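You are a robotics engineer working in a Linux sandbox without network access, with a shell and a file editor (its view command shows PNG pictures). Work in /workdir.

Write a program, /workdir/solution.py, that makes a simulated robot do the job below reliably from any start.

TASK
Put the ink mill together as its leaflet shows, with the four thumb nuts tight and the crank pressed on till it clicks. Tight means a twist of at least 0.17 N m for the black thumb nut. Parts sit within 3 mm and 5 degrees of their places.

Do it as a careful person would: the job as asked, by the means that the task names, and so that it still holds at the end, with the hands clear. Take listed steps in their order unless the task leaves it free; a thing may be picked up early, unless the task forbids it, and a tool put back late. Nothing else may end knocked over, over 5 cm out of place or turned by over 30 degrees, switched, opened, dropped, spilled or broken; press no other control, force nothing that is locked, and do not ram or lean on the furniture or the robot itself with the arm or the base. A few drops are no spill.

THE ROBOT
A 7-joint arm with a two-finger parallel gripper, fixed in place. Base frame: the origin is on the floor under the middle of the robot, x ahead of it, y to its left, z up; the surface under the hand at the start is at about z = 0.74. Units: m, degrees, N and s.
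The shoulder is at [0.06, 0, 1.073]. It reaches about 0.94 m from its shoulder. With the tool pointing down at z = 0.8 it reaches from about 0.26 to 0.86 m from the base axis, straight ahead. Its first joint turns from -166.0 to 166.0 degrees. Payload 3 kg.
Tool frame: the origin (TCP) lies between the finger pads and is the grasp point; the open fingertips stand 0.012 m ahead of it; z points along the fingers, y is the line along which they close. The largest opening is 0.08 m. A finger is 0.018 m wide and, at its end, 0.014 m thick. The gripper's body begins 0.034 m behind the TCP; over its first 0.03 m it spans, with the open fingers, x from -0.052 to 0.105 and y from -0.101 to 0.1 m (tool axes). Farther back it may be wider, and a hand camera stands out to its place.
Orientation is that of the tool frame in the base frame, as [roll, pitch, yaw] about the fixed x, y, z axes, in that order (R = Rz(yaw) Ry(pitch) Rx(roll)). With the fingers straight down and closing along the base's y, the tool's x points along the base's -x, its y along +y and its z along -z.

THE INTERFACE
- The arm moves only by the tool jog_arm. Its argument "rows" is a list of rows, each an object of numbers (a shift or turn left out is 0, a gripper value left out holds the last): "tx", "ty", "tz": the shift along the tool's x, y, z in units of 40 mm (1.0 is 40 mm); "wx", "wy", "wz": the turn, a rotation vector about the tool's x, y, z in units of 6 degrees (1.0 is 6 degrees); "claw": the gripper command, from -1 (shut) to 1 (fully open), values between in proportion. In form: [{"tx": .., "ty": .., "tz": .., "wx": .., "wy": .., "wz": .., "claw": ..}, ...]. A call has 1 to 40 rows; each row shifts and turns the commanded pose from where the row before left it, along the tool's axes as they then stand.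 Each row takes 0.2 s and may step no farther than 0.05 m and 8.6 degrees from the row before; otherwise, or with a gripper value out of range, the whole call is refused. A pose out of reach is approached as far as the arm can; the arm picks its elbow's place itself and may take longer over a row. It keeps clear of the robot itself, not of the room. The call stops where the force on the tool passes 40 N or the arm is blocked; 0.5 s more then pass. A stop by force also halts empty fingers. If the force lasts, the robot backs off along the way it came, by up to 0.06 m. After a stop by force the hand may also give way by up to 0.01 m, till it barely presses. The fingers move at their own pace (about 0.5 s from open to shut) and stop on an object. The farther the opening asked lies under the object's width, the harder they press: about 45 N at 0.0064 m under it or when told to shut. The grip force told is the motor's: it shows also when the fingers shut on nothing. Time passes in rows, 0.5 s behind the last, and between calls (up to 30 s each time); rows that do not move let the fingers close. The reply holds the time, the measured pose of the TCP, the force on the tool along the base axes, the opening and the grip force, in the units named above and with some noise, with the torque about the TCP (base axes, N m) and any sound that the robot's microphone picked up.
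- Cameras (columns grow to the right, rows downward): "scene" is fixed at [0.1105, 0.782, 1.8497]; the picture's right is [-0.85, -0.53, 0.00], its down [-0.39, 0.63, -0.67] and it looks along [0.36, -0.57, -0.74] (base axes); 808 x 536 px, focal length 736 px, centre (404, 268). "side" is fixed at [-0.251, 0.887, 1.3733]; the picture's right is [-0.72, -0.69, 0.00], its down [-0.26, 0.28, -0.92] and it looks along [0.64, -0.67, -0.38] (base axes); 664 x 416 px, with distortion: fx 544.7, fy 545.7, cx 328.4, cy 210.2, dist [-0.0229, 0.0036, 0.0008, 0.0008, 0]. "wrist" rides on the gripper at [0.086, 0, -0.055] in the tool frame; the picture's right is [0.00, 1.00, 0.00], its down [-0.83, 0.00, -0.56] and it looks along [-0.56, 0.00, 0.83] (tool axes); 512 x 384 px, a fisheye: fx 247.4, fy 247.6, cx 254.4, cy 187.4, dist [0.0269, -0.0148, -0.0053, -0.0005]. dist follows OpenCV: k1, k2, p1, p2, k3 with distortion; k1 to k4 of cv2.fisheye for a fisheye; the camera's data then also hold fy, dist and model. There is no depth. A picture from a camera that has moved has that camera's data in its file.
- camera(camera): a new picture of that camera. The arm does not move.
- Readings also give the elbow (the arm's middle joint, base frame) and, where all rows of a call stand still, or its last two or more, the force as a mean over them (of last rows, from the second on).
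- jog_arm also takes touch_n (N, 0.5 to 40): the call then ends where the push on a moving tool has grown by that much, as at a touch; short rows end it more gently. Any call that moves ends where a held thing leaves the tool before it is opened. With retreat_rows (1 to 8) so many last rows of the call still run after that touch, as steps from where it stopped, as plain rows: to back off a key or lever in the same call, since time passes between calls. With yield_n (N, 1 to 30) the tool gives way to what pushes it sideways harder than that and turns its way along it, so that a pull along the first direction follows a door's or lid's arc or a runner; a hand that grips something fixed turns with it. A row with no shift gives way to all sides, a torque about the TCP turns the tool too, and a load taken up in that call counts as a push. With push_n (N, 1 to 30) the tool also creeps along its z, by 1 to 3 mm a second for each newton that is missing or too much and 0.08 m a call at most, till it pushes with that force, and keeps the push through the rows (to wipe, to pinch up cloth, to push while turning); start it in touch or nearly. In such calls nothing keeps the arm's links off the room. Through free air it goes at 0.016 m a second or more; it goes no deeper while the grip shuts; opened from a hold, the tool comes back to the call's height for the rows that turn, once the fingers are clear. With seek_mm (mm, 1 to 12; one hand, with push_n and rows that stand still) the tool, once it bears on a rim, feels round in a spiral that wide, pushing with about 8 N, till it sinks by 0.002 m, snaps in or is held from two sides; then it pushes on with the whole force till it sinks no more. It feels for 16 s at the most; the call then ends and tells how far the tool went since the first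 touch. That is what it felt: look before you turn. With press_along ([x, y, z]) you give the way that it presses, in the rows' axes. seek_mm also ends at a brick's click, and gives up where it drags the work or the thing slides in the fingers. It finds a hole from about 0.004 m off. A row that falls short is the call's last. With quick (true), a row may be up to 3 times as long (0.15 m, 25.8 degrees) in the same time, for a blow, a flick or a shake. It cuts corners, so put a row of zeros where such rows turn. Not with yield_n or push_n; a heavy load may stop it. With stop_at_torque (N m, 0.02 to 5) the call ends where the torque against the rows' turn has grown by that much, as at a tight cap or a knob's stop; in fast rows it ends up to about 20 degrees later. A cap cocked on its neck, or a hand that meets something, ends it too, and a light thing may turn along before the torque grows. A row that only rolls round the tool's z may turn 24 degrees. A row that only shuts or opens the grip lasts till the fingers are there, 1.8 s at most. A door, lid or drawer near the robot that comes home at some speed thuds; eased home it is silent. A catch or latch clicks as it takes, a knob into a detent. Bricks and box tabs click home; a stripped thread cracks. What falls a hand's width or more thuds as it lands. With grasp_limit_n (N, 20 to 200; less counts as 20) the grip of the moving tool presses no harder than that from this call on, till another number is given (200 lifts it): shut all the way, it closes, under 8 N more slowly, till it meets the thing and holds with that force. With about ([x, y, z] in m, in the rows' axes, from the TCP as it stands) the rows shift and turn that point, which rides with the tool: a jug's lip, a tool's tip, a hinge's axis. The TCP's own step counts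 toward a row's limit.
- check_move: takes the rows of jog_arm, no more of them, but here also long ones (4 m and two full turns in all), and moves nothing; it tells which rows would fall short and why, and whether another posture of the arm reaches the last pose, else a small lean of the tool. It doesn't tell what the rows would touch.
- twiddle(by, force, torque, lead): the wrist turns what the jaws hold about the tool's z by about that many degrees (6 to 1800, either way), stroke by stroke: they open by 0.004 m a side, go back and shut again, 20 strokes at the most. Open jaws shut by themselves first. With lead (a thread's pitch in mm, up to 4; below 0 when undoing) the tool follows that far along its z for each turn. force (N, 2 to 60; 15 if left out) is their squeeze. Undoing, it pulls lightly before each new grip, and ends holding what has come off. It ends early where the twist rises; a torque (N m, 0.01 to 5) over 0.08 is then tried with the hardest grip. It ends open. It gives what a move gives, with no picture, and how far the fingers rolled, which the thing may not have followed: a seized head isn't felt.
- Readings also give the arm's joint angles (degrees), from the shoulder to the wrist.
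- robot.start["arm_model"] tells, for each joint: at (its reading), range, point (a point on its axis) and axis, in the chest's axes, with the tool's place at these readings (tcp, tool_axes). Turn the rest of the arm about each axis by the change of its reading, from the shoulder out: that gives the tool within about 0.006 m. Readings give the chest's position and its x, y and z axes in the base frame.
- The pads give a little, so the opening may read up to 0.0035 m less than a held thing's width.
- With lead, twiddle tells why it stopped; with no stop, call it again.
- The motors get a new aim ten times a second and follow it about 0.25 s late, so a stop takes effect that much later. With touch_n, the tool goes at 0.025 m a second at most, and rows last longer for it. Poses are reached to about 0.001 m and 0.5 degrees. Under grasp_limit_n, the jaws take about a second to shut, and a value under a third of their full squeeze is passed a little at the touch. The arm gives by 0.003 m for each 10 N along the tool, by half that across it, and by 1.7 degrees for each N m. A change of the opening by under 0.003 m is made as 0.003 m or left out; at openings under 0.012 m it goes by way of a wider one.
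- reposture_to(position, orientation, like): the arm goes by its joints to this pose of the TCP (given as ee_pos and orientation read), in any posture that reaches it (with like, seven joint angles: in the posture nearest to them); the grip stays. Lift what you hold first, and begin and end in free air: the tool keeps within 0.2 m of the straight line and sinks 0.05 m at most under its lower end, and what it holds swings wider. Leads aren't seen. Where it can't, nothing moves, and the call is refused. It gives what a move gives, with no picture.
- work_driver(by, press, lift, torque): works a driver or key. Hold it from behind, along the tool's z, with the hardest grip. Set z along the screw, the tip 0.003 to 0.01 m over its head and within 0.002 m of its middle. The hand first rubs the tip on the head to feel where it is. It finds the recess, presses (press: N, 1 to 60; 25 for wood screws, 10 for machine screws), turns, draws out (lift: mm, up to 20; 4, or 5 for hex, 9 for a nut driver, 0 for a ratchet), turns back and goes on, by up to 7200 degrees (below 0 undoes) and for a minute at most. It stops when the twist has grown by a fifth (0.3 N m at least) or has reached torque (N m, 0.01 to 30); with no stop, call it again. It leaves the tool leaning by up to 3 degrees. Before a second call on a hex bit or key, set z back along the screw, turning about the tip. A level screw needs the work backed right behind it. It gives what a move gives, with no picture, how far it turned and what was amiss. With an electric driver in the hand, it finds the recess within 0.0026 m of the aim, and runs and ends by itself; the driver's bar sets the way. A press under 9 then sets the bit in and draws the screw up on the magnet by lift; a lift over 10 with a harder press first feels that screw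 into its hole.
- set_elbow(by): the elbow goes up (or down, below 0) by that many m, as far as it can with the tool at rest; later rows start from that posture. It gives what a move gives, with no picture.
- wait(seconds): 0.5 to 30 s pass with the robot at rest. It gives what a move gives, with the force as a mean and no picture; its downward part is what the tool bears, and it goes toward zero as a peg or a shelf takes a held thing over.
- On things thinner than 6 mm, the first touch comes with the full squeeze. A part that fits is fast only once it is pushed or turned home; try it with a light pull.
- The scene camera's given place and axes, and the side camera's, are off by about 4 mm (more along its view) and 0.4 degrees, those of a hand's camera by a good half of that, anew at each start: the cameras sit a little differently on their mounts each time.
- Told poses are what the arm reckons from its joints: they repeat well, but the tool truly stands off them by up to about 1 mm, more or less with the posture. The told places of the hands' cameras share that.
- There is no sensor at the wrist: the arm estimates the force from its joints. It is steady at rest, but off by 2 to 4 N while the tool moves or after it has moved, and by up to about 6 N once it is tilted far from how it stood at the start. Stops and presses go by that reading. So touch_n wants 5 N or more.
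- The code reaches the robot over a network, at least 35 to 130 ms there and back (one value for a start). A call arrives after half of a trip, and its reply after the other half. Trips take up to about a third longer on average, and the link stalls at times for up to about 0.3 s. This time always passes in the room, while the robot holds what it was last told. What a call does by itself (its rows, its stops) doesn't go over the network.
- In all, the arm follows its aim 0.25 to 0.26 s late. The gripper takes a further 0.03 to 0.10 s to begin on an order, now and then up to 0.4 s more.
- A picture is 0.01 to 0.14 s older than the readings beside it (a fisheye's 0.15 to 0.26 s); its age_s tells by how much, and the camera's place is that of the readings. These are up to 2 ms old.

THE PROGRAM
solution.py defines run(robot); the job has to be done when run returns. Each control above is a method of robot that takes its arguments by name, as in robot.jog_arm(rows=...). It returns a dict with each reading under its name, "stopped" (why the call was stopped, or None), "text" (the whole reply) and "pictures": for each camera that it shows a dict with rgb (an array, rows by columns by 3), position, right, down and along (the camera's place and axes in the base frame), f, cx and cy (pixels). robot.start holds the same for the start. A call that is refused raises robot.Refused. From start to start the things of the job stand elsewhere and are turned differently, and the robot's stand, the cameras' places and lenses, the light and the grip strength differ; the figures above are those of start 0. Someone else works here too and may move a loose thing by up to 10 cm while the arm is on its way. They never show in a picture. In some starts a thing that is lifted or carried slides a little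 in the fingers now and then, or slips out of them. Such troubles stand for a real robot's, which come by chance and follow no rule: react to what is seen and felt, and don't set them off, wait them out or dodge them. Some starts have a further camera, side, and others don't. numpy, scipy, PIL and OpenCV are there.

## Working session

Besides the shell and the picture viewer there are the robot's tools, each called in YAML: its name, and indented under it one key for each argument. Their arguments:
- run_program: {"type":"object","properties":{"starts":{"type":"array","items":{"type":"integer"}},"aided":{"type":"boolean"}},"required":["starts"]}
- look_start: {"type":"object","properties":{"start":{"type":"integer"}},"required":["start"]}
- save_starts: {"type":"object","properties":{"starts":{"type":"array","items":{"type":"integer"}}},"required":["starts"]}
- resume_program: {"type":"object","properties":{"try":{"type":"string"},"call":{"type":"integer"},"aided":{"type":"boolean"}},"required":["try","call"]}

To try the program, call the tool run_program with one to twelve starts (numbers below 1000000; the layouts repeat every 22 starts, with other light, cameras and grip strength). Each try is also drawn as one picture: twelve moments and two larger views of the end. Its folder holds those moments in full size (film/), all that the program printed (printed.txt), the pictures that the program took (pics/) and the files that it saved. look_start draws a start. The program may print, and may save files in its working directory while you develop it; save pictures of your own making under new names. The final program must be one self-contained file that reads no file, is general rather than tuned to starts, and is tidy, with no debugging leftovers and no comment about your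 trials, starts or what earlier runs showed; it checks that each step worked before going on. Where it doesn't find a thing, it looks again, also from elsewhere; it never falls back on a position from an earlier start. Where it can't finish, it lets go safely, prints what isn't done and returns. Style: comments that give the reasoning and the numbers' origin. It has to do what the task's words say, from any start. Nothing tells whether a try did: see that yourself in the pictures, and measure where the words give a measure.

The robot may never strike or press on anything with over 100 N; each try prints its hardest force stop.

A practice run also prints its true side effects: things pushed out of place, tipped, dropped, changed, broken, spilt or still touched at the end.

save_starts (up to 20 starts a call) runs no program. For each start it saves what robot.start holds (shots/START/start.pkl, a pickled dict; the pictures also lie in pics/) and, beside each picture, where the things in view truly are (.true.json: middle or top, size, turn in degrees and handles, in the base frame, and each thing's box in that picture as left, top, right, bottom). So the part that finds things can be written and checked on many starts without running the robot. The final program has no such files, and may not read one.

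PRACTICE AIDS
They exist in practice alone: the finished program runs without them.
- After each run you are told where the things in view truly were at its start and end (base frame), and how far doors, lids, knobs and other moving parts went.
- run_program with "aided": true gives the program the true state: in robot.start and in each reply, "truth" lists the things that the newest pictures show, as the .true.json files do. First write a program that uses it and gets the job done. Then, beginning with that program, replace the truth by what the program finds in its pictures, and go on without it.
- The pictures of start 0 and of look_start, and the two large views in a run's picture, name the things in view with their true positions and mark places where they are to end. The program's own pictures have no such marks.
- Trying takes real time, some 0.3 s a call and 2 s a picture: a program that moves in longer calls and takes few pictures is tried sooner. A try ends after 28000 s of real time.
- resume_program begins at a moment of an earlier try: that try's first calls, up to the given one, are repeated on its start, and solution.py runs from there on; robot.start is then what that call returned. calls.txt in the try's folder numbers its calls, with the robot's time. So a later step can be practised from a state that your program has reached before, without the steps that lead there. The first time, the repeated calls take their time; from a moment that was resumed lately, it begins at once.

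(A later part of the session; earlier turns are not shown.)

```bash
cd /workdir; ls; ls dev; wc -l dev/p*.py; cat dev/p1_geom.py
```

```text
dev
pics
runs
shots
solution.py
start0
M3.pkl
base0.py
cal6.pkl
camutil.py
frame0.pkl
frames.pkl
joint.py
joint0.pkl
leaf.pkl
m_frame.py
metro.py
off.py
p1_geom.py
p2_shapes.py
p3_find.py
p4_arm.py
p5_plan.py
sheet.py
t1.py
t10.py
t11.py
t12.py
t2.py
t3.py
t4.py
t5.py
t6.py
t7.py
t8.py
t9.py
x_dev.py
x_exp.py
  363 dev/p1_geom.py
  155 dev/p2_shapes.py
  350 dev/p3_find.py
  118 dev/p4_arm.py
  239 dev/p5_plan.py
 1225 total
import dataclasses
import functools
import itertools

import cv2
import numpy as np
from scipy.spatial import ConvexHull, cKDTree
from scipy.spatial.transform import Rotation

MM = 0.001
EX, EY, EZ = np.eye(3)


# ---------------------------------------------------------------- poses

def unit(v):
    v = np.asarray(v, float)
    return v / np.sqrt((v * v).sum(-1, keepdims=True) + 1e-24)


def cross(a, b):
    return np.array([a[1] * b[2] - a[2] * b[1], a[2] * b[0] - a[0] * b[2], a[0] * b[1] - a[1] * b[0]])


def pose(p=(0, 0, 0), R=None):
    T = np.eye(4)
    T[:3, 3] = p
    if R is not None:
        T[:3, :3] = R
    return T


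def shift(x=0.0, y=0.0, z=0.0):
    return pose((x, y, z))


def turn(axis, degrees):
    return pose(R=Rotation.from_rotvec(unit(axis) * degrees, degrees=True).as_matrix())


def inv(T):
    return pose(-T[:3, :3].T @ T[:3, 3], T[:3, :3].T)


def apply(T, points):
    return np.asarray(points, float) @ T[:3, :3].T + T[:3, 3]


def motion(x):
    """The pose given by six numbers: a shift (m) and a rotation vector (rad)."""
    return pose(x[:3], Rotation.from_rotvec(x[3:6]).as_matrix())


def numbers(T):
    return np.r_[T[:3, 3], Rotation.from_matrix(T[:3, :3]).as_rotvec()]


def gap(A, B):
    """How far two poses lie apart, in m and in degrees."""
    x = numbers(inv(A) @ B)
    return np.linalg.norm(x[:3]), np.degrees(np.linalg.norm(x[3:]))


def alike(A, B, metres, degrees):
    return bool(np.all(np.array(gap(A, B)) < (metres, degrees)))


def angle(a, b):
    return np.degrees(np.arccos(np.clip(unit(a) @ unit(b), -1, 1)))


def heading(v):
    return np.degrees(np.arctan2(v[1], v[0]))


def across(v):
    """Two unit vectors square to v and to each other."""
    a = unit(cross(v, EZ if abs(unit(v)[2]) < 0.9 else EX))
    return a, cross(unit(v), a)


# ---------------------------------------------------------------- shapes

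class Shape:
    """A rigid thing: convex solids, and the edges by which a camera knows it.

    It is built from measures in mm and kept in m.
    """

    def __init__(self, spacing=1.5, colour=None):
        self.spacing, self.colour = spacing * MM, colour
        self.solids, self.colours, self.rods, self._edges = [], [], [], []

    def hull(self, corners):
        corners = np.array(corners, float) * MM
        planes = ConvexHull(corners).equations
        planes = planes[np.sort(np.unique(planes.round(7), axis=0, return_index=True)[1])]
        self.solids.append((corners, planes))
        self.colours.append(self.colour)

    def line(self, a, b, crease=False):
        a, b = np.array(a, float) * MM, np.array(b, float) * MM
        n = max(1, int(np.linalg.norm(b - a) / self.spacing + 0.3))
        points = a + np.outer((np.arange(n) + 0.5) / n, b - a)
        self._edges.append((points, np.tile(unit(b - a), (n, 1)), np.full(n, crease)))

    def arc(self, centre, u, v, radius, start=0, end=360):
        n = max(2, int(np.radians(end - start) * radius * MM / min(self.spacing, MM) + 0.3))
        a = np.radians(start + (end - start) * (np.arange(n) + 0.5) / n)[:, None]
        points = (np.array(centre) + radius * (np.cos(a) * u + np.sin(a) * v)) * MM
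        self._edges.append((points, np.cos(a) * v - np.sin(a) * u, np.zeros(n, bool)))

    def box(self, x, y, z, edges=True):
        corners = np.array(list(itertools.product(x, y, z)), float)
        self.hull(corners)
        for i, j in itertools.combinations(range(8), 2):
            if edges and i ^ j in (1, 2, 4):
                self.line(corners[i], corners[j], crease=True)

    def rod(self, a, b, ra, rb=None, rims=(0, 1)):
        a, b, rb = np.array(a, float), np.array(b, float), ra if rb is None else rb
        u, v = across(b - a)
        ring = np.array([np.cos(t) * u + np.sin(t) * v for t in np.arange(16) * np.pi / 8])
        self.hull(np.r_[a + ra * ring, b + rb * ring])
        self.rods.append((a * MM, b * MM, ra * MM, rb * MM))
        for k in rims:
            self.arc((a, b)[k], u, v, (ra, rb)[k])

    def done(self):
        """Finishes the shape. Seams between flush boxes are no edges and are dropped."""
        self.corners = np.concatenate([c for c, _ in self.solids])
        self.centres = np.array([c.mean(0) for c, _ in self.solids])
        self.radii = np.array([np.linalg.norm(c - c.mean(0), axis=1).max() for c, _ in self.solids])
        self.middle = (self.corners.min(0) + self.corners.max(0)) / 2
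        self.radius = np.linalg.norm(self.corners - self.middle, axis=1).max()
        if self._edges:
            points, tangents, crease = (np.concatenate(a) for a in zip(*self._edges))
            u, v = np.roll(tangents, 1, axis=1), np.roll(tangents, 2, axis=1)
            filled = sum(self.depth(points + 0.2 * MM * (i * u + j * v)) > 0
                         for i in (-1, 1) for j in (-1, 1))
            keep = ~crease | (filled % 2 == 1)
            self.points, self.tangents = points[keep], tangents[keep]
        return self

    def skin(self, spacing):
        """Points spread over the surface, their outward normals and their colours."""
        rng = np.random.default_rng(0)
        found = []
        for (corners, _), colour in zip(self.solids, self.colours):
            hull = ConvexHull(corners)
            faces = corners[hull.simplices]
            area = np.linalg.norm(np.cross(*(faces[:, 1:] - faces[:, :1]).swapaxes(0, 1)), axis=1)
            n = int(area.sum() / 2 / spacing ** 2) + 1
            pick = np.searchsorted(np.cumsum(area), (np.arange(n) + 0.5) / n * area.sum())
            points = np.einsum("ni,nij->nj", rng.dirichlet(np.ones(3), n), faces[pick])
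            found.append((points, hull.equations[pick, :3], np.full(n, colour, object)))
        points, normals, colours = (np.concatenate(a) for a in zip(*found))
        outer = self.depth(points + 0.3 * MM * normals) < 0
        return points[outer], normals[outer], colours[outer]

    def depth(self, points):
        """How deep points lie inside; below zero, how far outside at least."""
        return np.max([-(p[:, :3] @ points.T + p[:, 3:]).max(0) for _, p in self.solids], axis=0)

    def hides(self, points, eye, grow=-0.12 * MM):
        """Which points the shape, grown by a margin, hides from the eye."""
        hidden = np.zeros(len(points), bool)
        rays, to = points - eye, self.centres - eye
        ahead = np.maximum(unit(rays) @ to.T, 0)
        near = (to * to).sum(1) - ahead ** 2 < (self.radii + 2 * abs(grow)) ** 2
        for k in np.flatnonzero(near.any(0)):
            some, planes = np.flatnonzero(near[:, k]), self.solids[k][1]
            rate = planes[:, :3] @ rays[some].T + 1e-15
            t = (grow - planes[:, :3] @ eye - planes[:, 3])[:, None] / rate
            enter, leave = np.where(rate < 0, t, 0).max(0), np.where(rate < 0, 1, t).min(0)
            hidden[some] |= np.maximum(enter, 0) < np.minimum(leave, 1)
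        return hidden

    def outline(self, eye):
        """Points and tangents of all edges, with the flanks of the rods as the eye sees them."""
        points, tangents = [self.points], [self.tangents]
        for a, b, ra, rb in self.rods:
            length, axis = np.linalg.norm(b - a), unit(b - a)
            along = (eye - a) @ axis
            away = eye - a - along * axis
            cos = np.clip((ra + (rb - ra) * along / length) / np.linalg.norm(away), -1, 1)
            n = max(1, int(length / self.spacing + 0.3))
            for side in (-1, 1):
                out = cos * unit(away) + side * np.sqrt(1 - cos ** 2) * cross(axis, unit(away))
                first, last = a + ra * out, b + rb * out
                points.append(first + np.outer((np.arange(n) + 0.5) / n, last - first))
                tangents.append(np.tile(unit(last - first), (n, 1)))
        return np.concatenate(points), np.concatenate(tangents)


# ---------------------------------------------------------------- pictures

class View:
    """A picture with its camera. `mount` corrects the camera's told place."""

    def __init__(self, picture, mount=np.eye(4)):
        self.rgb = np.ascontiguousarray(picture["rgb"])
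        axes = np.array([picture["right"], picture["down"], picture["along"]], float).T
        self.told = pose(picture["position"], Rotation.from_matrix(axes).as_matrix())
        self.T = self.told @ mount
        self.focal = np.array([picture["f"], picture.get("fy", picture["f"])])
        self.centre = np.array([picture["cx"], picture["cy"]])
        self.fisheye = picture.get("model") == "fisheye"
        self.dist = np.array(picture.get("dist", np.zeros(5)), float)
        self.size = np.array(self.rgb.shape[1::-1])
        self.cover = []  # posed shapes that stand in this view's way
        self.smooth = cv2.GaussianBlur(self.rgb.astype(np.float32), (0, 0), 0.6)

    @property
    def eye(self):
        return self.T[:3, 3]

    def _stretch(self, t):
        k = self.dist
        return 1 + t ** 2 * (k[0] + t ** 2 * (k[1] + t ** 2 * (k[2] + t ** 2 * k[3])))

    def pixels(self, q):
        """Pixels of points that are given in the camera's axes."""
        if self.fisheye:
            r = np.maximum(np.hypot(q[..., 0], q[..., 1]), 1e-12)
            t = np.minimum(np.arctan2(r, q[..., 2]), 1.4)
            xy = q[..., :2] * (t * self._stretch(t) / r)[..., None]
        else:
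            xy = q[..., :2] / np.maximum(q[..., 2:], 1e-6)
            r2 = np.minimum(np.sum(xy ** 2, axis=-1, keepdims=True), 2)
            xy = xy * (1 + r2 * (self.dist[0] + r2 * self.dist[1]))
        return xy * self.focal + self.centre

    def project(self, points):
        return self.pixels(apply(inv(self.T), points))

    def rays(self, pixels):
        xy = (np.asarray(pixels, float) - self.centre) / self.focal
        bent = np.maximum(np.linalg.norm(xy, axis=-1, keepdims=True), 1e-9)
        t = bent
        for _ in range(8):
            t = bent / (self._stretch(t) if self.fisheye
                        else 1 + t ** 2 * (self.dist[0] + t ** 2 * self.dist[1]))
        t = t if self.fisheye else np.arctan(t)
        return np.concatenate([xy / bent * np.sin(t), np.cos(t)], axis=-1) @ self.T[:3, :3].T

    def on_level(self, pixels, z):
        rays = self.rays(pixels)
        return self.eye + rays * (z - self.eye[2]) / np.minimum(rays[..., 2:], -1e-3)

    def inside(self, pixels, margin=3):
        ok = np.all((pixels > margin) & (pixels < self.size - 1 - margin), axis=-1)
        if self.fisheye:  # its picture fades to black outside a circle
            ok &= np.linalg.norm(pixels - self.centre, axis=-1) < 1.03 * self.focal[0] - margin
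        return ok

    def sample(self, pixels, image=None):
        """Colours (or another image's values) between the pixels."""
        image = self.smooth if image is None else image
        flat = np.asarray(pixels, np.float32).reshape(-1, 2)
        padded = np.zeros((len(flat) // 1024 + 1, 1024, 2), np.float32)
        padded.reshape(-1, 2)[:len(flat)] = flat
        out = cv2.remap(image, padded, None, cv2.INTER_CUBIC, borderMode=cv2.BORDER_REPLICATE)
        return out.reshape((-1,) + image.shape[2:])[:len(flat)].reshape(
            np.shape(pixels)[:-1] + image.shape[2:])


def covered(view, points, cover, grow=0.0):
    """Which points lie behind one of the posed shapes in `cover`."""
    hidden = np.zeros(len(points), bool)
    if cover and len(points):
        to = np.array([apply(T, shape.middle) for shape, T in cover]) - view.eye
        off = (to * to).sum(1) - np.maximum(unit(points - view.eye) @ to.T, 0).max(0) ** 2
        for (shape, T), miss in zip(cover, off):
            if miss < (shape.radius + 2 * abs(grow)) ** 2:
                back = inv(T)
                hidden |= shape.hides(apply(back, points), apply(back, view.eye), grow)
    return hidden


class Edges:
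    """The visible edges of a posed shape, matched to the edges in a picture.

    Each edge point looks along its normal for a steep change of colour, up to
    `reach` pixels away. With a long reach the points first agree on one shift
    of the whole outline, so that each doesn't run to an edge of its own.
    """

    def __init__(self, view, shape, T, reach, cover=()):
        eye = apply(inv(T), view.eye)
        points, tangents = shape.outline(eye)
        world = apply(T, points)
        at = view.project(world)
        keep = np.flatnonzero(view.inside(at, 4))
        keep = keep[~shape.hides(points[keep], eye)]
        keep = keep[~covered(view, world[keep], cover, 0.7 * MM)]
        way = view.project(apply(T, points[keep] + 1e-4 * tangents[keep])) - at[keep]
        self.view, self.index, self.points = view, keep, points[keep]
        at, along = at[keep], unit(way)
        self.normals = along[:, ::-1] * [1, -1]

        steps = np.arange(-reach - 1, reach + 1.01, 0.5)
        line = at[:, None] + steps[:, None] * self.normals[:, None]
        profile = np.mean([view.sample(line + s * along[:, None]) for s in (-1.5, 0, 1.5)], axis=0)
        slope = np.linalg.norm(profile[:, 2:] - profile[:, :-2], axis=2)
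        steps = steps[2:-2]
        left, mid, right = slope[:, :-2], slope[:, 1:-1], slope[:, 2:]
        expected, width = np.zeros((len(at), 1)), 0.6 * reach
        if reach > 4 and len(at):
            shifts = np.mgrid[-reach:reach + 1, -reach:reach + 1].reshape(2, -1)
            shifts = shifts[:, np.hypot(*shifts) <= reach]
            some = slice(None, None, len(at) // 400 + 1)
            votes = cv2.GaussianBlur(mid[some] / (mid[some] + 20), (7, 1), 0.15 * reach)
            column = np.rint(2 * (self.normals[some] @ shifts + reach - 0.5)).astype(int)
            votes = np.take_along_axis(votes, column.clip(0, len(steps) - 1), axis=1).sum(0)
            agreed = shifts[:, np.argmax(votes * (1 - 0.08 * (np.hypot(*shifts) / reach) ** 2))]
            expected, width = (self.normals @ agreed)[:, None], 0.35 * reach
        merit = np.where((mid > left) & (mid >= right), np.sqrt(mid), 0)
        merit = merit * np.exp(-0.5 * ((steps - expected) / width) ** 2)
        best = (np.arange(len(at)), merit.argmax(1))
        bend = np.minimum(left[best] - 2 * mid[best] + right[best], -1e-6)
        self.offset = steps[best[1]] + np.clip(0.25 * (left[best] - right[best]) / bend, -0.3, 0.3)
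        self.found = at + self.offset[:, None] * self.normals
        self.strength = np.where(merit[best] > 0, mid[best], 0)

        # Grain gives slopes of about 4. An edge seen end-on tells little, and
        # two edges that lie nearer together than the blur pull at each other.
        self.weight = self.strength ** 2 / (self.strength ** 2 + 8.0 ** 2)
        scale = 1e-4 * view.focal[0] / np.linalg.norm(world[keep] - view.eye, axis=1)
        self.share = np.minimum(np.linalg.norm(way, axis=1) / scale, 1)
        if len(at):
            i, j = cKDTree(at).query_pairs(4.0, output_type="ndarray").T
            apart = np.abs(np.sum((at[i] - at[j]) * self.normals[i], axis=1))
            crowded = (apart > 0.6) & (apart < 3) & (np.abs(np.sum(along[i] * along[j], 1)) > 0.8)
            self.share[np.unique(np.r_[i[crowded], j[crowded]])] *= 0.15
        self.weight *= self.share

    def misses(self, T, camera=None, points=None):
        """Pixels by which the edges of the shape at T miss those found."""
        camera = self.view.T if camera is None else camera
        at = self.view.pixels(apply(inv(camera) @ T, self.points if points is None else points))
        return np.sum((at - self.found) * self.normals, axis=1)

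    def support(self, T):
        """The share of the edges that the picture bears out."""
        hit = (np.abs(self.misses(T)) < 1.0) & (self.strength > 6)
        return np.sum(self.share * hit) / max(np.sum(self.share), 1e-9)


def solve(misses, weight, x, spread, scale, rounds=4):
    """Robust least squares. `spread` is how far each unknown is expected from zero.

    Neighbouring edge points share their errors, so each counts as good to one pixel only.
    """
    x, spread = np.array(x, float), np.asarray(spread, float)
    r = misses(x)
    J = np.array([(misses(x + 1e-6 * e) - r) / 1e-6 for e in np.eye(len(x))]).T
    for _ in range(rounds):
        w = weight / (1 + (r / scale) ** 2) ** 2
        step = -np.linalg.solve(J.T @ (w[:, None] * J) + np.diag(spread ** -2),
                                J.T @ (w * r) + x / spread ** 2)
        x, r = x + step, r + J @ step
    return x
```

```bash
cd /workdir; cat dev/p2_shapes.py
```

```text
# ---------------------------------------------------------------- the mill
# Measures are in mm, taken from close pictures of the parts. The mill's axes:
# x from the dish to the back, y toward the gears, z up; the origin lies on the
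# table amid the four studs. Each part is drawn turned as it sits in the mill.

WALL_Y, STUD_X, PITCH = 54, 66, 37  # the walls' middles, the studs, slot to slot
BASE_TOP, SLOT_FLOOR, WALL_TOP, STUD_TOP = 10, 45, 67, 88
AXLE_Z, BAR_HEIGHT, GUARD_Y = 61, 12, 78
BAR_TOP = WALL_TOP + BAR_HEIGHT
SIDES = (-1, 1)


def span(side, a, b):
    return sorted((side * a, side * b))


def frame_shape():
    s = Shape(2.0, "green")
    s.box((-81.5, 81.5), (-65.6, 91.3), (0, BASE_TOP))
    for k in SIDES:
        wall = span(k, WALL_Y - 3.9, WALL_Y + 3.9)
        s.box((-57.4, 57.4), wall, (BASE_TOP, SLOT_FLOOR))
        for j in SIDES:
            s.box(span(j, 9.4, PITCH - 9.4), wall, (SLOT_FLOOR, WALL_TOP))
            s.box(span(j, PITCH + 9.4, 57.4), wall, (SLOT_FLOOR, WALL_TOP))
            s.box(span(j, 57.4, 74.6), span(k, WALL_Y - 6.7, WALL_Y + 6.7), (BASE_TOP, WALL_TOP))
    s.colour = None
    for k in SIDES:
        s.rod((k * STUD_X, GUARD_Y, BASE_TOP), (k * STUD_X, GUARD_Y, 30.5), 2, rims=(1,))
        for j in SIDES:
            s.rod((j * STUD_X, k * WALL_Y, WALL_TOP), (j * STUD_X, k * WALL_Y, STUD_TOP), 2.9)
            s.arc((j * 75, k * 30, 11.2), EX, EY, 3.8)  # the heads of the screws in the base
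    return s.done()


def dish_shape():
    s = Shape(1.5, "blue")
    for x, y, r, z in ((27, 40, 8, 16), (24.5, 37.5, 6, 16), (26.4, 39.3, 8, 0)):
        for j in SIDES:
            s.line((j * x, r - y, z), (j * x, y - r, z))
            s.line((r - x, j * y, z), (x - r, j * y, z))
            for k in SIDES:
                s.arc((j * (x - r), k * (y - r), z), j * EX, k * EY, r, 0, 90)
    s.hull([(j * (x - a), k * (y - b), z) for j in SIDES for k in SIDES
            for x, y, z in ((27, 40, 16), (26.4, 39.3, 0)) for a, b in ((0, 8), (2.4, 2.4), (8, 0))])
    return s.done()


def block_shape():
    s = Shape(1.0, "brass")
    s.box((-6.5, 6.5), (-7.4, 7.4), (0, 10.7), edges=False)
    for j in SIDES:
        s.box(span(j, 6.5, 8.7), (-7.4, 7.4), (0, 22))
        s.line((-6.5, j * 7.4, 0), (6.5, j * 7.4, 0))
        s.arc((0, j * 7.4, 16.3), EX, EZ, 5.3, 180, 360)
        for k in SIDES:
            s.box(span(j, 8.7, 12.9), span(k, 4.4, 7.4), (0, 22))
    return s.done()


def roller_shape(drive):
    s = Shape(1.5, "dull" if drive else "white")
    s.rod((0, -27.5, 0), (0, 27.5, 0), 18.2)
    s.colour = "brown"
    s.rod((0, 72.2, 0), (0, 80.2, 0), 18.4)
    s.colour = None
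    s.rod((0, -68, 0), (0, 72.2, 0), 4.9, rims=(0,))
    for k in SIDES:
        s.rod((0, k * 42.1, 0), (0, k * 44.6, 0), 8)
    if drive:
        s.rod((0, -83, 0), (0, -68, 0), 3.8, rims=(0,))
    return s.done()


def bar_shape():
    s = Shape(1.5, "shiny")
    s.box((-75, 75), (-7, 7), (0, BAR_HEIGHT + 0.2))
    s.colour = None
    for k in SIDES:
        s.arc((k * STUD_X, 0, BAR_HEIGHT + 0.2), EX, EY, 3.45)
        s.rod((k * PITCH / 2, 0, BAR_HEIGHT), (k * PITCH / 2, 0, 22), 2.3, rims=(0,))
    return s.done()


def nut_shape():
    s = Shape(1.0, "black")
    s.rod((0, 0, 0), (0, 0, 16), 11.9)
    for z in (0, 16):
        s.arc((0, 0, z), EX, EY, 3.45)
    return s.done()


def hopper_shape():
    s = Shape(1.5, "copper")
    s.box((-13, 13), (-61, 61), (0, 2.8))
    s.rod((0, 0, 2.8), (0, 0, 20), 9.5, 21, rims=())
    s.rod((0, 0, 20), (0, 0, 36), 21, rims=())
    s.arc((0, 0, 36), EX, EY, 20.2)
    for k in SIDES:
        s.arc((0, k * WALL_Y, 2.8), EX, EY, 2.9)
    return s.done()


def guard_shape():
    s = Shape(2.0, "red")
    s.box((-59.5, 59.5), (-7.9, 7.9), (71.5, 75))
    s.box((-59.5, 59.5), (5.2, 7.9), (24.3, 71.5))
    for k in SIDES:
        s.box(span(k, 59.5, 72.9), (-7.9, 7.9), (0, 75))
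    return s.done()


def crank_shape():
    """The origin is the mouth of the bore."""
    s = Shape(1.0, "brown")
    s.rod((0, -5.5, -40), (0, -35, -40), 6.3, 7.8, rims=())
    s.rod((0, -35, -40), (0, -40, -40), 7.8, 5.5, rims=(1,))
    s.colour = "steel"
    s.rod((0, 0, 0), (0, -19, 0), 9)
    s.arc((0, 0, 0), EX, EZ, 4.6)
    s.box((-6.6, 6.6), (-5.5, 0), (-46.7, -7.5))
    return s.done()


def leaflet_shape():
    """An A3 card that leans back by 30 degrees; the origin is the middle of its foot."""
    s = Shape(8.0, "white")
    face = [(0, -210, 1), (0, 210, 1), (150, 210, 264), (150, -210, 264)]
    s.hull(face + [(170, -210, 1), (170, 210, 1)])
    for i in range(4):
        s.line(face[i], face[i - 1])
    return s.done()


@functools.lru_cache(maxsize=None)
def hand_shape(opening, whole=True):
    """The hand in the tool's axes, or only as much of it as its own camera sees.

    The measures are the task's, filled in from the fixed cameras' pictures.
    """
    s, pad = Shape(), opening / MM / 2
    for k in SIDES:
        s.box((-9, 9), span(k, pad, pad + 14.5), (-7, 12), edges=False)
        s.hull([(j * x, k * (pad + y), z) for j in SIDES for x, y, z in (
            (9, 5, -7), (9, 14.5, -7), (10.5, 26, -23), (10.5, 26, -36), (10.5, 8, -36))])
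    s.hull([(j * x, k * 103, z) for j in SIDES for k in SIDES for x, z in ((19, -35), (22, -100))])
    if whole:
        s.box((-53, -20), (-18, 18), (-82, -42), edges=False)
        s.hull([(x, k * 17, z) for k in SIDES  # the camera on its bracket
                for x, z in ((20, -85), (20, -98), (90, -82), (110, -63), (95, -43), (74, -58))])
        s.box((-46, 46), (-100, 100), (-145, -100), edges=False)
        s.rod((0, 0, -145), (0, 0, -300), 58, rims=())
    return s.done()
```

```bash
cd /workdir; cat dev/p3_find.py
```

```text
# ---------------------------------------------------------------- finding things

TABLE_Z = 0.74  # told by the task
SHOULDER = np.array([0.06, 0.0, 1.073])

# Hue (degrees), saturation and brightness of each colour, as ranges, after the
# picture has been divided by the colour of the table around it.
COLOURS = {
    "green": ((100, 180), (0.16, 1), (0, 9)),
    "blue": ((205, 240), (0.22, 1), (0.2, 9)),
    "brass": ((31, 62), (0.25, 1), (0.2, 9)),
    "brown": ((10, 32), (0.25, 0.78), (0.15, 1.0)),
    "copper": ((10, 36), (0.48, 1), (0.3, 9)),
    "red": ((-15, 12), (0.35, 1), (0.2, 9)),
    "black": ((-60, 300), (0, 0.25), (0, 0.63)),
    "white": ((-60, 300), (0, 0.18), (1.16, 9)),
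    "shiny": ((-60, 300), (0, 0.18), (1.12, 9)),  # steel that faces up
    "steel": ((-60, 300), (0, 0.2), (0, 9)),
    "dull": ((-60, 300), (0, 0.2), (0, 1.3)),
    "table": ((-60, 300), (0, 0.12), (0.62, 1.2)),
}


def colour_maps(view):
    """For each colour a map of the picture: 1 where it shows, else 0."""
    if not hasattr(view, "maps"):
        grid = np.mgrid[0:view.size[0]:4, 0:view.size[1]:4].T
        reach = np.linalg.norm(view.on_level(grid, TABLE_Z)[..., :2] - (0.45, 0), axis=-1)
        small = view.smooth[::4, ::4] + 1
        plain = view.inside(grid) & (small.min(2) > 0.55 * small.max(2)) & (small.max(2) > 30)
        near = plain & (reach < 0.5) if np.sum(plain & (reach < 0.5)) > 500 else plain
        tint = np.log(small[..., ::2] / small[..., 1:2])
        # The table is the commonest plain colour: climb to the peak of the tints.
        peak = np.median(tint[near], axis=0)
        for width in (0.1, 0.06, 0.04):
            alike = np.exp(-0.5 * np.sum((tint - peak) ** 2, axis=2) / width ** 2) * plain
            peak = np.average(tint[near], axis=0, weights=alike[near] + 1e-9)
        green = small[..., 1]
        light = np.full_like(green, np.median(green[near & (alike >= np.median(alike[near]))]))
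        for width, blur in ((0.35, 16), (0.15, 7)):  # follow the shadows, pass over the things
            w = (alike * np.exp(-0.5 * (np.log(green / light) / width) ** 2)).astype(np.float32)
            light = ((cv2.GaussianBlur(w * green, (0, 0), blur) + 0.01 * light)
                     / (cv2.GaussianBlur(w, (0, 0), blur) + 0.01))
        table = cv2.resize(light, tuple(view.size))[..., None] * np.exp([peak[0], 0, peak[1]])
        hsv = cv2.cvtColor(((view.smooth + 1) / table).astype(np.float32), cv2.COLOR_RGB2HSV)
        hsv[..., 0] = (hsv[..., 0] + 60) % 360 - 60
        seen = view.inside(np.mgrid[0:view.size[0], 0:view.size[1]].T)
        view.maps = {name: (cv2.inRange(hsv, *np.array(box, float).T) > 0) & seen
                     for name, box in COLOURS.items()}
        behind = covered(view, view.eye + view.rays(grid).reshape(-1, 3), view.cover, MM)
        view.maps["open"] = seen & (cv2.resize(np.float32(behind).reshape(grid.shape[:2]),
                                               tuple(view.size)) == 0)
    return view.maps


def edge_maps(view):
    """For each of eight directions, how steep an edge runs across it near each pixel, 0 to 1."""
    if not hasattr(view, "slopes"):
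        gx, gy = (cv2.Sobel(view.smooth, -1, *d, scale=0.125) for d in ((1, 0), (0, 1)))
        view.slopes = []
        for a in np.arange(8) * np.pi / 8:
            along, over = (np.sqrt(((gx * c + gy * s) ** 2).sum(2))
                           for c, s in ((np.cos(a), np.sin(a)), (-np.sin(a), np.cos(a))))
            slope = np.maximum(over - along, 0).astype(np.float32)
            view.slopes.append(cv2.blur(cv2.dilate(slope / (slope + 8), np.ones((3, 3))), (3, 3)))
        view.slopes = np.array(view.slopes)
    return view.slopes


def shows(view, colour, pixels):
    """Whether these pixels have that colour."""
    u, v = np.clip(np.rint(pixels).astype(int), 0, view.size - 1).T
    return colour_maps(view)[colour][v, u]


def blobs(view, colour, cover):
    """Patches of a colour: the area (m^2), points on the table behind it, whether it is cut short.

    The patches are taken a second time without their thin parts, which may
    join a thing to a shadow or to its neighbour.
    """
    maps, found = colour_maps(view), []
    v, u = np.nonzero(maps[colour] & maps["open"])
    floor = view.on_level(np.c_[u, v], TABLE_Z)
    keep = np.flatnonzero((np.linalg.norm(floor[:, :2] - SHOULDER[:2], axis=1) < 1.05)  # in reach
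                          & (unit(floor - view.eye)[:, 2] < -0.55))  # not seen at too flat an angle
    keep = keep[~covered(view, floor[keep], cover, 2 * MM)]
    v, u, floor = v[keep], u[keep], floor[keep]
    area = (np.linalg.norm(floor - view.eye, axis=1) / view.focal[0]) ** 2
    mask = np.zeros(view.rgb.shape[:2], np.uint8)
    mask[v, u] = 1
    border = cv2.dilate(np.uint8(~maps["open"] | (maps[colour] & (mask == 0))),
                        np.ones((5, 5), np.uint8))[v, u] > 0
    for thin in (3, 11):
        disc = cv2.getStructuringElement(cv2.MORPH_ELLIPSE, (thin, thin))
        core = cv2.dilate(cv2.morphologyEx(mask, cv2.MORPH_OPEN, disc), np.ones((3, 3), np.uint8))
        label = cv2.connectedComponents(core)[1][v, u]
        for k in np.flatnonzero(np.bincount(label, minlength=1) > 15):
            size, blob = area[label == k].sum(), floor[label == k]
            if k and not any(np.linalg.norm(blob.mean(0) - b.mean(0)) < 0.004 for _, b, _ in found):
                found.append((size, blob[::len(blob) // 120 + 1],
                              thin > 3 or border[label == k].any()))
    return found


class Kind:
    """One kind of part: its shape, the colours that give it away and the ways it can lie.

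    `rests` are turns of the shape, the usual ones first, and `usual` is their
    number; `period` is the turn about the vertical that leaves it looking the
    same. A hold is a place for the TCP, the line of closing and the width there.
    """

    def __init__(self, name, shape, seeds, period, rests=(pose(),), usual=1, holds=(), grain=2.0):
        self.name, self.shape, self.period, self.usual = name, shape, period, usual
        self.holds = [(np.array(at) * MM, axis, width * MM) for at, axis, width in holds]
        self.skin, self.normals, self.colours = shape.skin(grain * MM)
        self.seeds = {c: (self.skin[self.colours == c].mean(0),  # its middle, its mean outline
                          np.sum(self.colours == c) * (grain * MM) ** 2 / 4) for c in seeds}
        self.middle, self.radius = shape.middle, shape.radius
        self.rests = [shift(z=R[2, 3] - apply(pose(R=R[:3, :3]), shape.corners)[:, 2].min())
                      @ pose(R=R[:3, :3]) for R in rests]
        painted = np.flatnonzero(self.colours != None)  # noqa: E711
        self.painted = painted[::len(painted) // 500 + 1]
        self.core = (self.skin - 1.5 * MM * self.normals)[self.painted]
        self.points = np.r_[shape.skin(4 * MM)[0], shape.corners]  # what the hand may not touch

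    def likeness(self, view, T, cover=None):
        """The share of the part's visible skin that has the right colour.

        With `cover` given, also tells what share of the skin is in sight at all.
        """
        eye, pick = apply(inv(T), view.eye), self.painted
        facing = np.sum(unit(eye - self.skin[pick]) * self.normals[pick], axis=1)
        pick, facing = pick[facing > 0.2], facing[facing > 0.2]
        if cover is not None:
            own = self.shape.hides(self.skin[pick], eye)
            pick, facing = pick[~own], facing[~own]
        world = apply(T, self.skin[pick])
        pixels = view.project(world)
        weight = facing * view.inside(pixels) * (
            shows(view, "open", pixels) if cover is None
            else ~covered(view, world, [*cover, *view.cover]))
        right, colours = np.zeros(len(pick)), self.colours[pick]
        colours[(colours == "shiny") & (self.normals[pick] @ T[2, :3] < 0.8)] = "steel"
        for colour in set(colours):
            right[colours == colour] = shows(view, colour, pixels[colours == colour])
        share = weight @ right / max(weight.sum(), 1e-9)
        return share if cover is None else (share, weight.sum() / max(facing.sum(), 1e-9))


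SURE, DOUBTFUL = 0.55, 0.2
ON_TABLE = (0.02, 0.02, 1e-6, 1e-6, 1e-6, 0.5)  # spreads of a thing that lies on the table


def fit(shape, views, T, spread=ON_TABLE, reaches=(5, 3, 2), cover=(), axes=None):
    """Moves a shape till its edges meet those in the views.

    `spread` tells how far it may well lie from T, along and about `axes`: by
    default the base's axes, through the shape's middle. Gives the pose and
    the share of its edges that were seen.
    """
    if axes is None:
        axes = pose(apply(T, shape.corners.mean(0)))
    rest, x = inv(axes) @ T, np.zeros(6)
    for reach in reaches:
        edges = [Edges(v, shape, axes @ motion(x) @ rest, reach, [*cover, *v.cover]) for v in views]

        def misses(y):
            return np.concatenate([e.misses(axes @ motion(y) @ rest) for e in edges])

        x = solve(misses, np.concatenate([e.weight for e in edges]), x, spread, 0.45 * reach)
    T = axes @ motion(x) @ rest
    return T, np.average([e.support(T) for e in edges], weights=[len(e.points) + 1e-9 for e in edges])


def guesses(kind, view, blob, colour, rest):
    """Poses of a part, resting that way, that would explain a blob; the best first."""
    anchor = apply(rest, kind.seeds[colour][0])
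    middle = blob.mean(0) + anchor[2] / (view.eye[2] - TABLE_Z) * (view.eye - blob.mean(0))

    def posed(x):
        return (shift(*middle[:2], TABLE_Z) @ turn(EZ, x[2])
                @ shift(x[0] - anchor[0], x[1] - anchor[1]) @ rest)

    @functools.lru_cache(maxsize=None)
    def outline(yaw):
        eye = apply(inv(posed((0, 0, yaw))), view.eye)
        points, tangents = (a[::len(a) // 150 + 1] for a in kind.shape.outline(eye))
        return np.array([points, points + MM * tangents])

    def merit(x):
        T = posed(x)
        at, beyond = view.project(apply(T, outline(round(x[2], -1))))
        way = np.rint(np.arctan2(*(beyond - at).T[::-1]) * 8 / np.pi).astype(int) % 8
        u, v = np.clip(np.rint(at).astype(int), 0, view.size - 1).T
        return (edge_maps(view)[way, v, u].mean() * kind.likeness(view, T)
                * covered(view, blob, [(kind.shape, T)], 1.5 * MM).mean())

    step = min(15, np.degrees(0.008 / kind.radius))
    period = kind.period if rest is kind.rests[0] else 360
    yaws = np.linspace(0, period, max(1, int(period / step)), endpoint=False)
    merits = np.array([merit((0, 0, a)) for a in yaws])
    peaks = np.flatnonzero((merits >= np.roll(merits, 1)) & (merits >= np.roll(merits, -1))
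                           & (merits > max(0.05, 0.7 * merits.max())))
    found = []
    for k in sorted(peaks, key=lambda k: -merits[k])[:3]:
        x, best = np.array([0, 0, yaws[k]]), merits[k]
        for size in (6, 2):
            for move in np.diag([size * MM, size * MM, step * size / 12 * (period > 0)]):
                for sign in SIDES:
                    while move.any() and (better := merit(x + sign * move)) > best + 1e-3:
                        x, best = x + sign * move, better
        found.append((best, posed(x)))
    return [T for best, T in sorted(found, key=lambda f: -f[0]) if best > 0.1]


def on_bare_table(kind, view, T, cover):
    """The share of a narrow band round the part that shows the table."""
    eye, own = apply(inv(T), view.eye), kind.skin[::len(kind.skin) // 150 + 1]
    u, v = across(kind.middle - eye)
    band = np.concatenate([own + 6 * MM * way for way in (u, v, -u, -v)])
    band = apply(T, band[~kind.shape.hides(eye + 2 * (band - eye), eye, 2 * MM)])
    pixels = view.project(band)
    pixels = pixels[view.inside(pixels)]
    pixels = pixels[~covered(view, view.on_level(pixels, TABLE_Z), [*cover, *view.cover], 2 * MM)]
    return (np.sum(shows(view, "dull", pixels)) + 1) / (len(pixels) + 1)


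def overlap(kind, T, shape, place):
    """Whether a part at T would lie inside another thing."""
    T = inv(place) @ T
    return (np.linalg.norm(apply(T, kind.middle) - shape.middle) < kind.radius + shape.radius
            and np.mean(shape.depth(apply(T, kind.core)) > 0) > 0.05)


def examine(kind, views, T, cover, reaches=(5, 3, 2)):
    """Fits a part that lies on the table to the views that show it best.

    Gives its pose and a mark from 0 to 1: the share of its edges that are
    seen, times the share of its skin that has the right colour, times the
    share of bare table round it.
    """
    middle = apply(T, kind.middle)
    near = [v for v in views if v.inside(v.project(middle), 8)]
    near = sorted(near, key=lambda v: np.linalg.norm(v.eye - middle) / v.focal[0])[:4]
    sight = [kind.likeness(v, T, cover)[1] / np.linalg.norm(v.eye - middle) for v in near]
    best = [near[k] for k in np.argsort(sight)[::-1][:2] if sight[k] > 0.65 * max(sight) > 0]
    if not best:
        return T, 0.0
    T, support = fit(kind.shape, best, T, ON_TABLE, reaches, cover)
    if any(overlap(kind, T, shape, place) for shape, place in cover):
        return T, 0.0
    shares, seen = np.array([kind.likeness(v, T, cover) for v in best]).T
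    shares *= [min(1, 1.25 * on_bare_table(kind, v, T, cover)) for v in best]
    return T, support * np.average(shares, weights=seen + 1e-9) * min(1, 1.7 * seen.max())


def detect(kinds, views, cover, odd_rests=False):
    """Parts of these kinds in the views, outside `cover`: (mark, kind, pose), the best first."""
    patches = []
    for colour in {c for kind in kinds for c in kind.seeds}:
        for view in views:
            for area, blob, cut in blobs(view, colour, cover):
                pixel = np.linalg.norm(blob.mean(0) - view.eye) / view.focal[0]
                patches.append(((cut, pixel), view, colour, area, blob))
    found = []
    for _, view, colour, area, blob in sorted(patches, key=lambda p: p[0]):
        sure = [(kind.shape, T) for mark, kind, T in found if mark > SURE]
        if covered(view, blob, sure, 3 * MM).mean() > 0.85:
            continue
        for kind in kinds:
            if colour in kind.seeds and 0.2 < area / kind.seeds[colour][1] < 2.5:
                for rest in kind.rests[:None if odd_rests else kind.usual]:
                    for T in guesses(kind, view, blob, colour, rest):
                        others = [other for other in sure if not overlap(kind, T, *other)]
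                        T, mark = examine(kind, views, T, [*cover, *others])
                        found.append((mark, kind, T))
    kept = []
    for mark, kind, T in sorted(found, key=lambda f: -f[0]):
        if mark > DOUBTFUL and not any(overlap(kind, T, k.shape, place) for _, k, place in kept):
            kept.append((mark, kind, T))
    return kept


def calibrate(pictures, frame, cover):
    """The hand camera's true seat and the frame's pose, from pictures round the frame."""
    spread = [3 * MM] * 3 + [0.007] * 3 + [0.02, 0.02, 0.3 * MM, 1e-3, 1e-3, 0.1]
    x, views = np.zeros(12), [View(p) for p in pictures]
    for reach in (16, 10, 6, 4, 3, 2, 2):
        for v in views:
            v.T = v.told @ motion(x[:6])
        edges = [Edges(v, FRAME.shape, frame @ motion(x[6:]), reach, cover(v)) for v in views]

        def misses(y):
            return np.concatenate([e.misses(frame @ motion(y[6:]), e.view.told @ motion(y[:6]))
                                   for e in edges])

        x = solve(misses, np.concatenate([e.weight for e in edges]), x, spread, 0.45 * reach)
    frame = frame @ motion(x[6:])
    return motion(x[:6]), frame, np.mean([e.support(frame) for e in edges])


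def find_leaflet(view, frame):
    """The leaflet stands by the frame and faces the robot; its rim is brighter than all round it."""
    rim, way = LEAFLET.shape.points[::4], LEAFLET.shape.tangents[::4]
    inward = 0.012 * unit(np.cross(way, np.cross(rim.mean(0) - rim, way)))
    light = np.log(cv2.GaussianBlur(view.smooth.mean(2), (0, 0), 1.5) + 5)
    places = np.mgrid[-0.4:0.41:0.02, -0.4:0.41:0.02, 0:1].reshape(3, -1).T + frame[:3, 3]
    found = []
    for yaw in heading(frame[:3, 3] - SHOULDER) + np.arange(-60, 61, 5):
        a, b = (view.project(apply(turn(EZ, yaw), rim + k * inward) + places[:, None]) for k in SIDES)
        step = np.tanh(5 * (view.sample(b, light) - view.sample(a, light)))
        merit = np.mean(step * view.inside(a) * view.inside(b), axis=1)
        found.append((merit.max(), pose(places[merit.argmax()]) @ turn(EZ, yaw)))
    merit, T = max(found, key=lambda f: f[0])
    return fit(LEAFLET.shape, [view], T, reaches=(8, 5, 3, 2))[0] if merit > 0.45 else None


def round_holds(z, width):
    return [((0, 0, z), turn(EZ, a)[:3, 0], width) for a in range(0, 180, 30)]


# The heights of the holds keep the fingertips (12 mm beyond the TCP) above
# what lies round the part in the mill: ribs, collars, the cap bars.
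ON_SIDE, ON_END, UPSIDE_DOWN, ON_RACK = turn(EX, 90), turn(EY, 90), turn(EX, 180), shift(z=5.3 * MM)
LEAFLET = Kind("leaflet", leaflet_shape(), [], 360, grain=10)
FRAME = Kind("frame", frame_shape(), ["green"], 360, grain=4)
DISH = Kind("dish", dish_shape(), ["blue"], 180, (pose(), UPSIDE_DOWN), holds=[
    ((0, 0, 20), EX, 54), *[((0, k * 38.7, 18), EY, 2.5) for k in SIDES],
    *[((k * 25.7, 0, 18), EX, 2.5) for k in SIDES]])
BLOCK = Kind("bearing block", block_shape(), ["brass"], 180, (pose(), ON_SIDE, ON_END, UPSIDE_DOWN),
             holds=[((0, 0, 15), EY, 14.8), ((0, 0, 14), EX, 25.8)], grain=1.5)
ROLLER = Kind("white roller", roller_shape(False), ["white"], 360, (ON_RACK, pose()),
              holds=[((0, 4, 4), EX, 36.4), ((0, 0, 21.5), EY, 55)])
DRIVE = Kind("drive roller", roller_shape(True), ["brown"], 360, (ON_RACK, pose()),
             holds=[((0, 0, 21.5), EY, 55), ((0, 4, 4), EX, 36.4)])
BAR = Kind("cap bar", bar_shape(), ["shiny"], 180, (pose(), ON_SIDE), holds=[
    ((0, 0, 15.5), EY, 14), *[((k * 42, 0, 14), EY, 14) for k in SIDES], ((0, 0, 6), EZ, 12)])
NUT = Kind("thumb nut", nut_shape(), ["black"], 0, (pose(), ON_SIDE), holds=round_holds(14.5, 23.8))
HOPPER = Kind("hopper", hopper_shape(), ["copper"], 180, (pose(), turn(EY, 112), UPSIDE_DOWN),
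              holds=round_holds(33, 42))
GUARD = Kind("guard", guard_shape(), ["red"], 360, (pose(), ON_SIDE, inv(ON_SIDE)), grain=3, holds=[
    ((0, 0, 75), EY, 15.8), *[((k * 62, 0, 70), EY, 15.8) for k in SIDES],
    *[((k * 66.2, 0, 12), EX, 13.4) for k in SIDES]])
CRANK = Kind("crank", crank_shape(), ["brown"], 360, (ON_END, inv(ON_END), inv(ON_SIDE)), usual=2,
             holds=[((0, -16, 0), EZ, 18), ((0, -25, -40), EZ, 14.6), ((0, -3, -24), EY, 5.5)])
WANTED = {DISH: 1, BLOCK: 6, ROLLER: 2, DRIVE: 1, BAR: 2, NUT: 4, HOPPER: 1, GUARD: 1, CRANK: 1}
```

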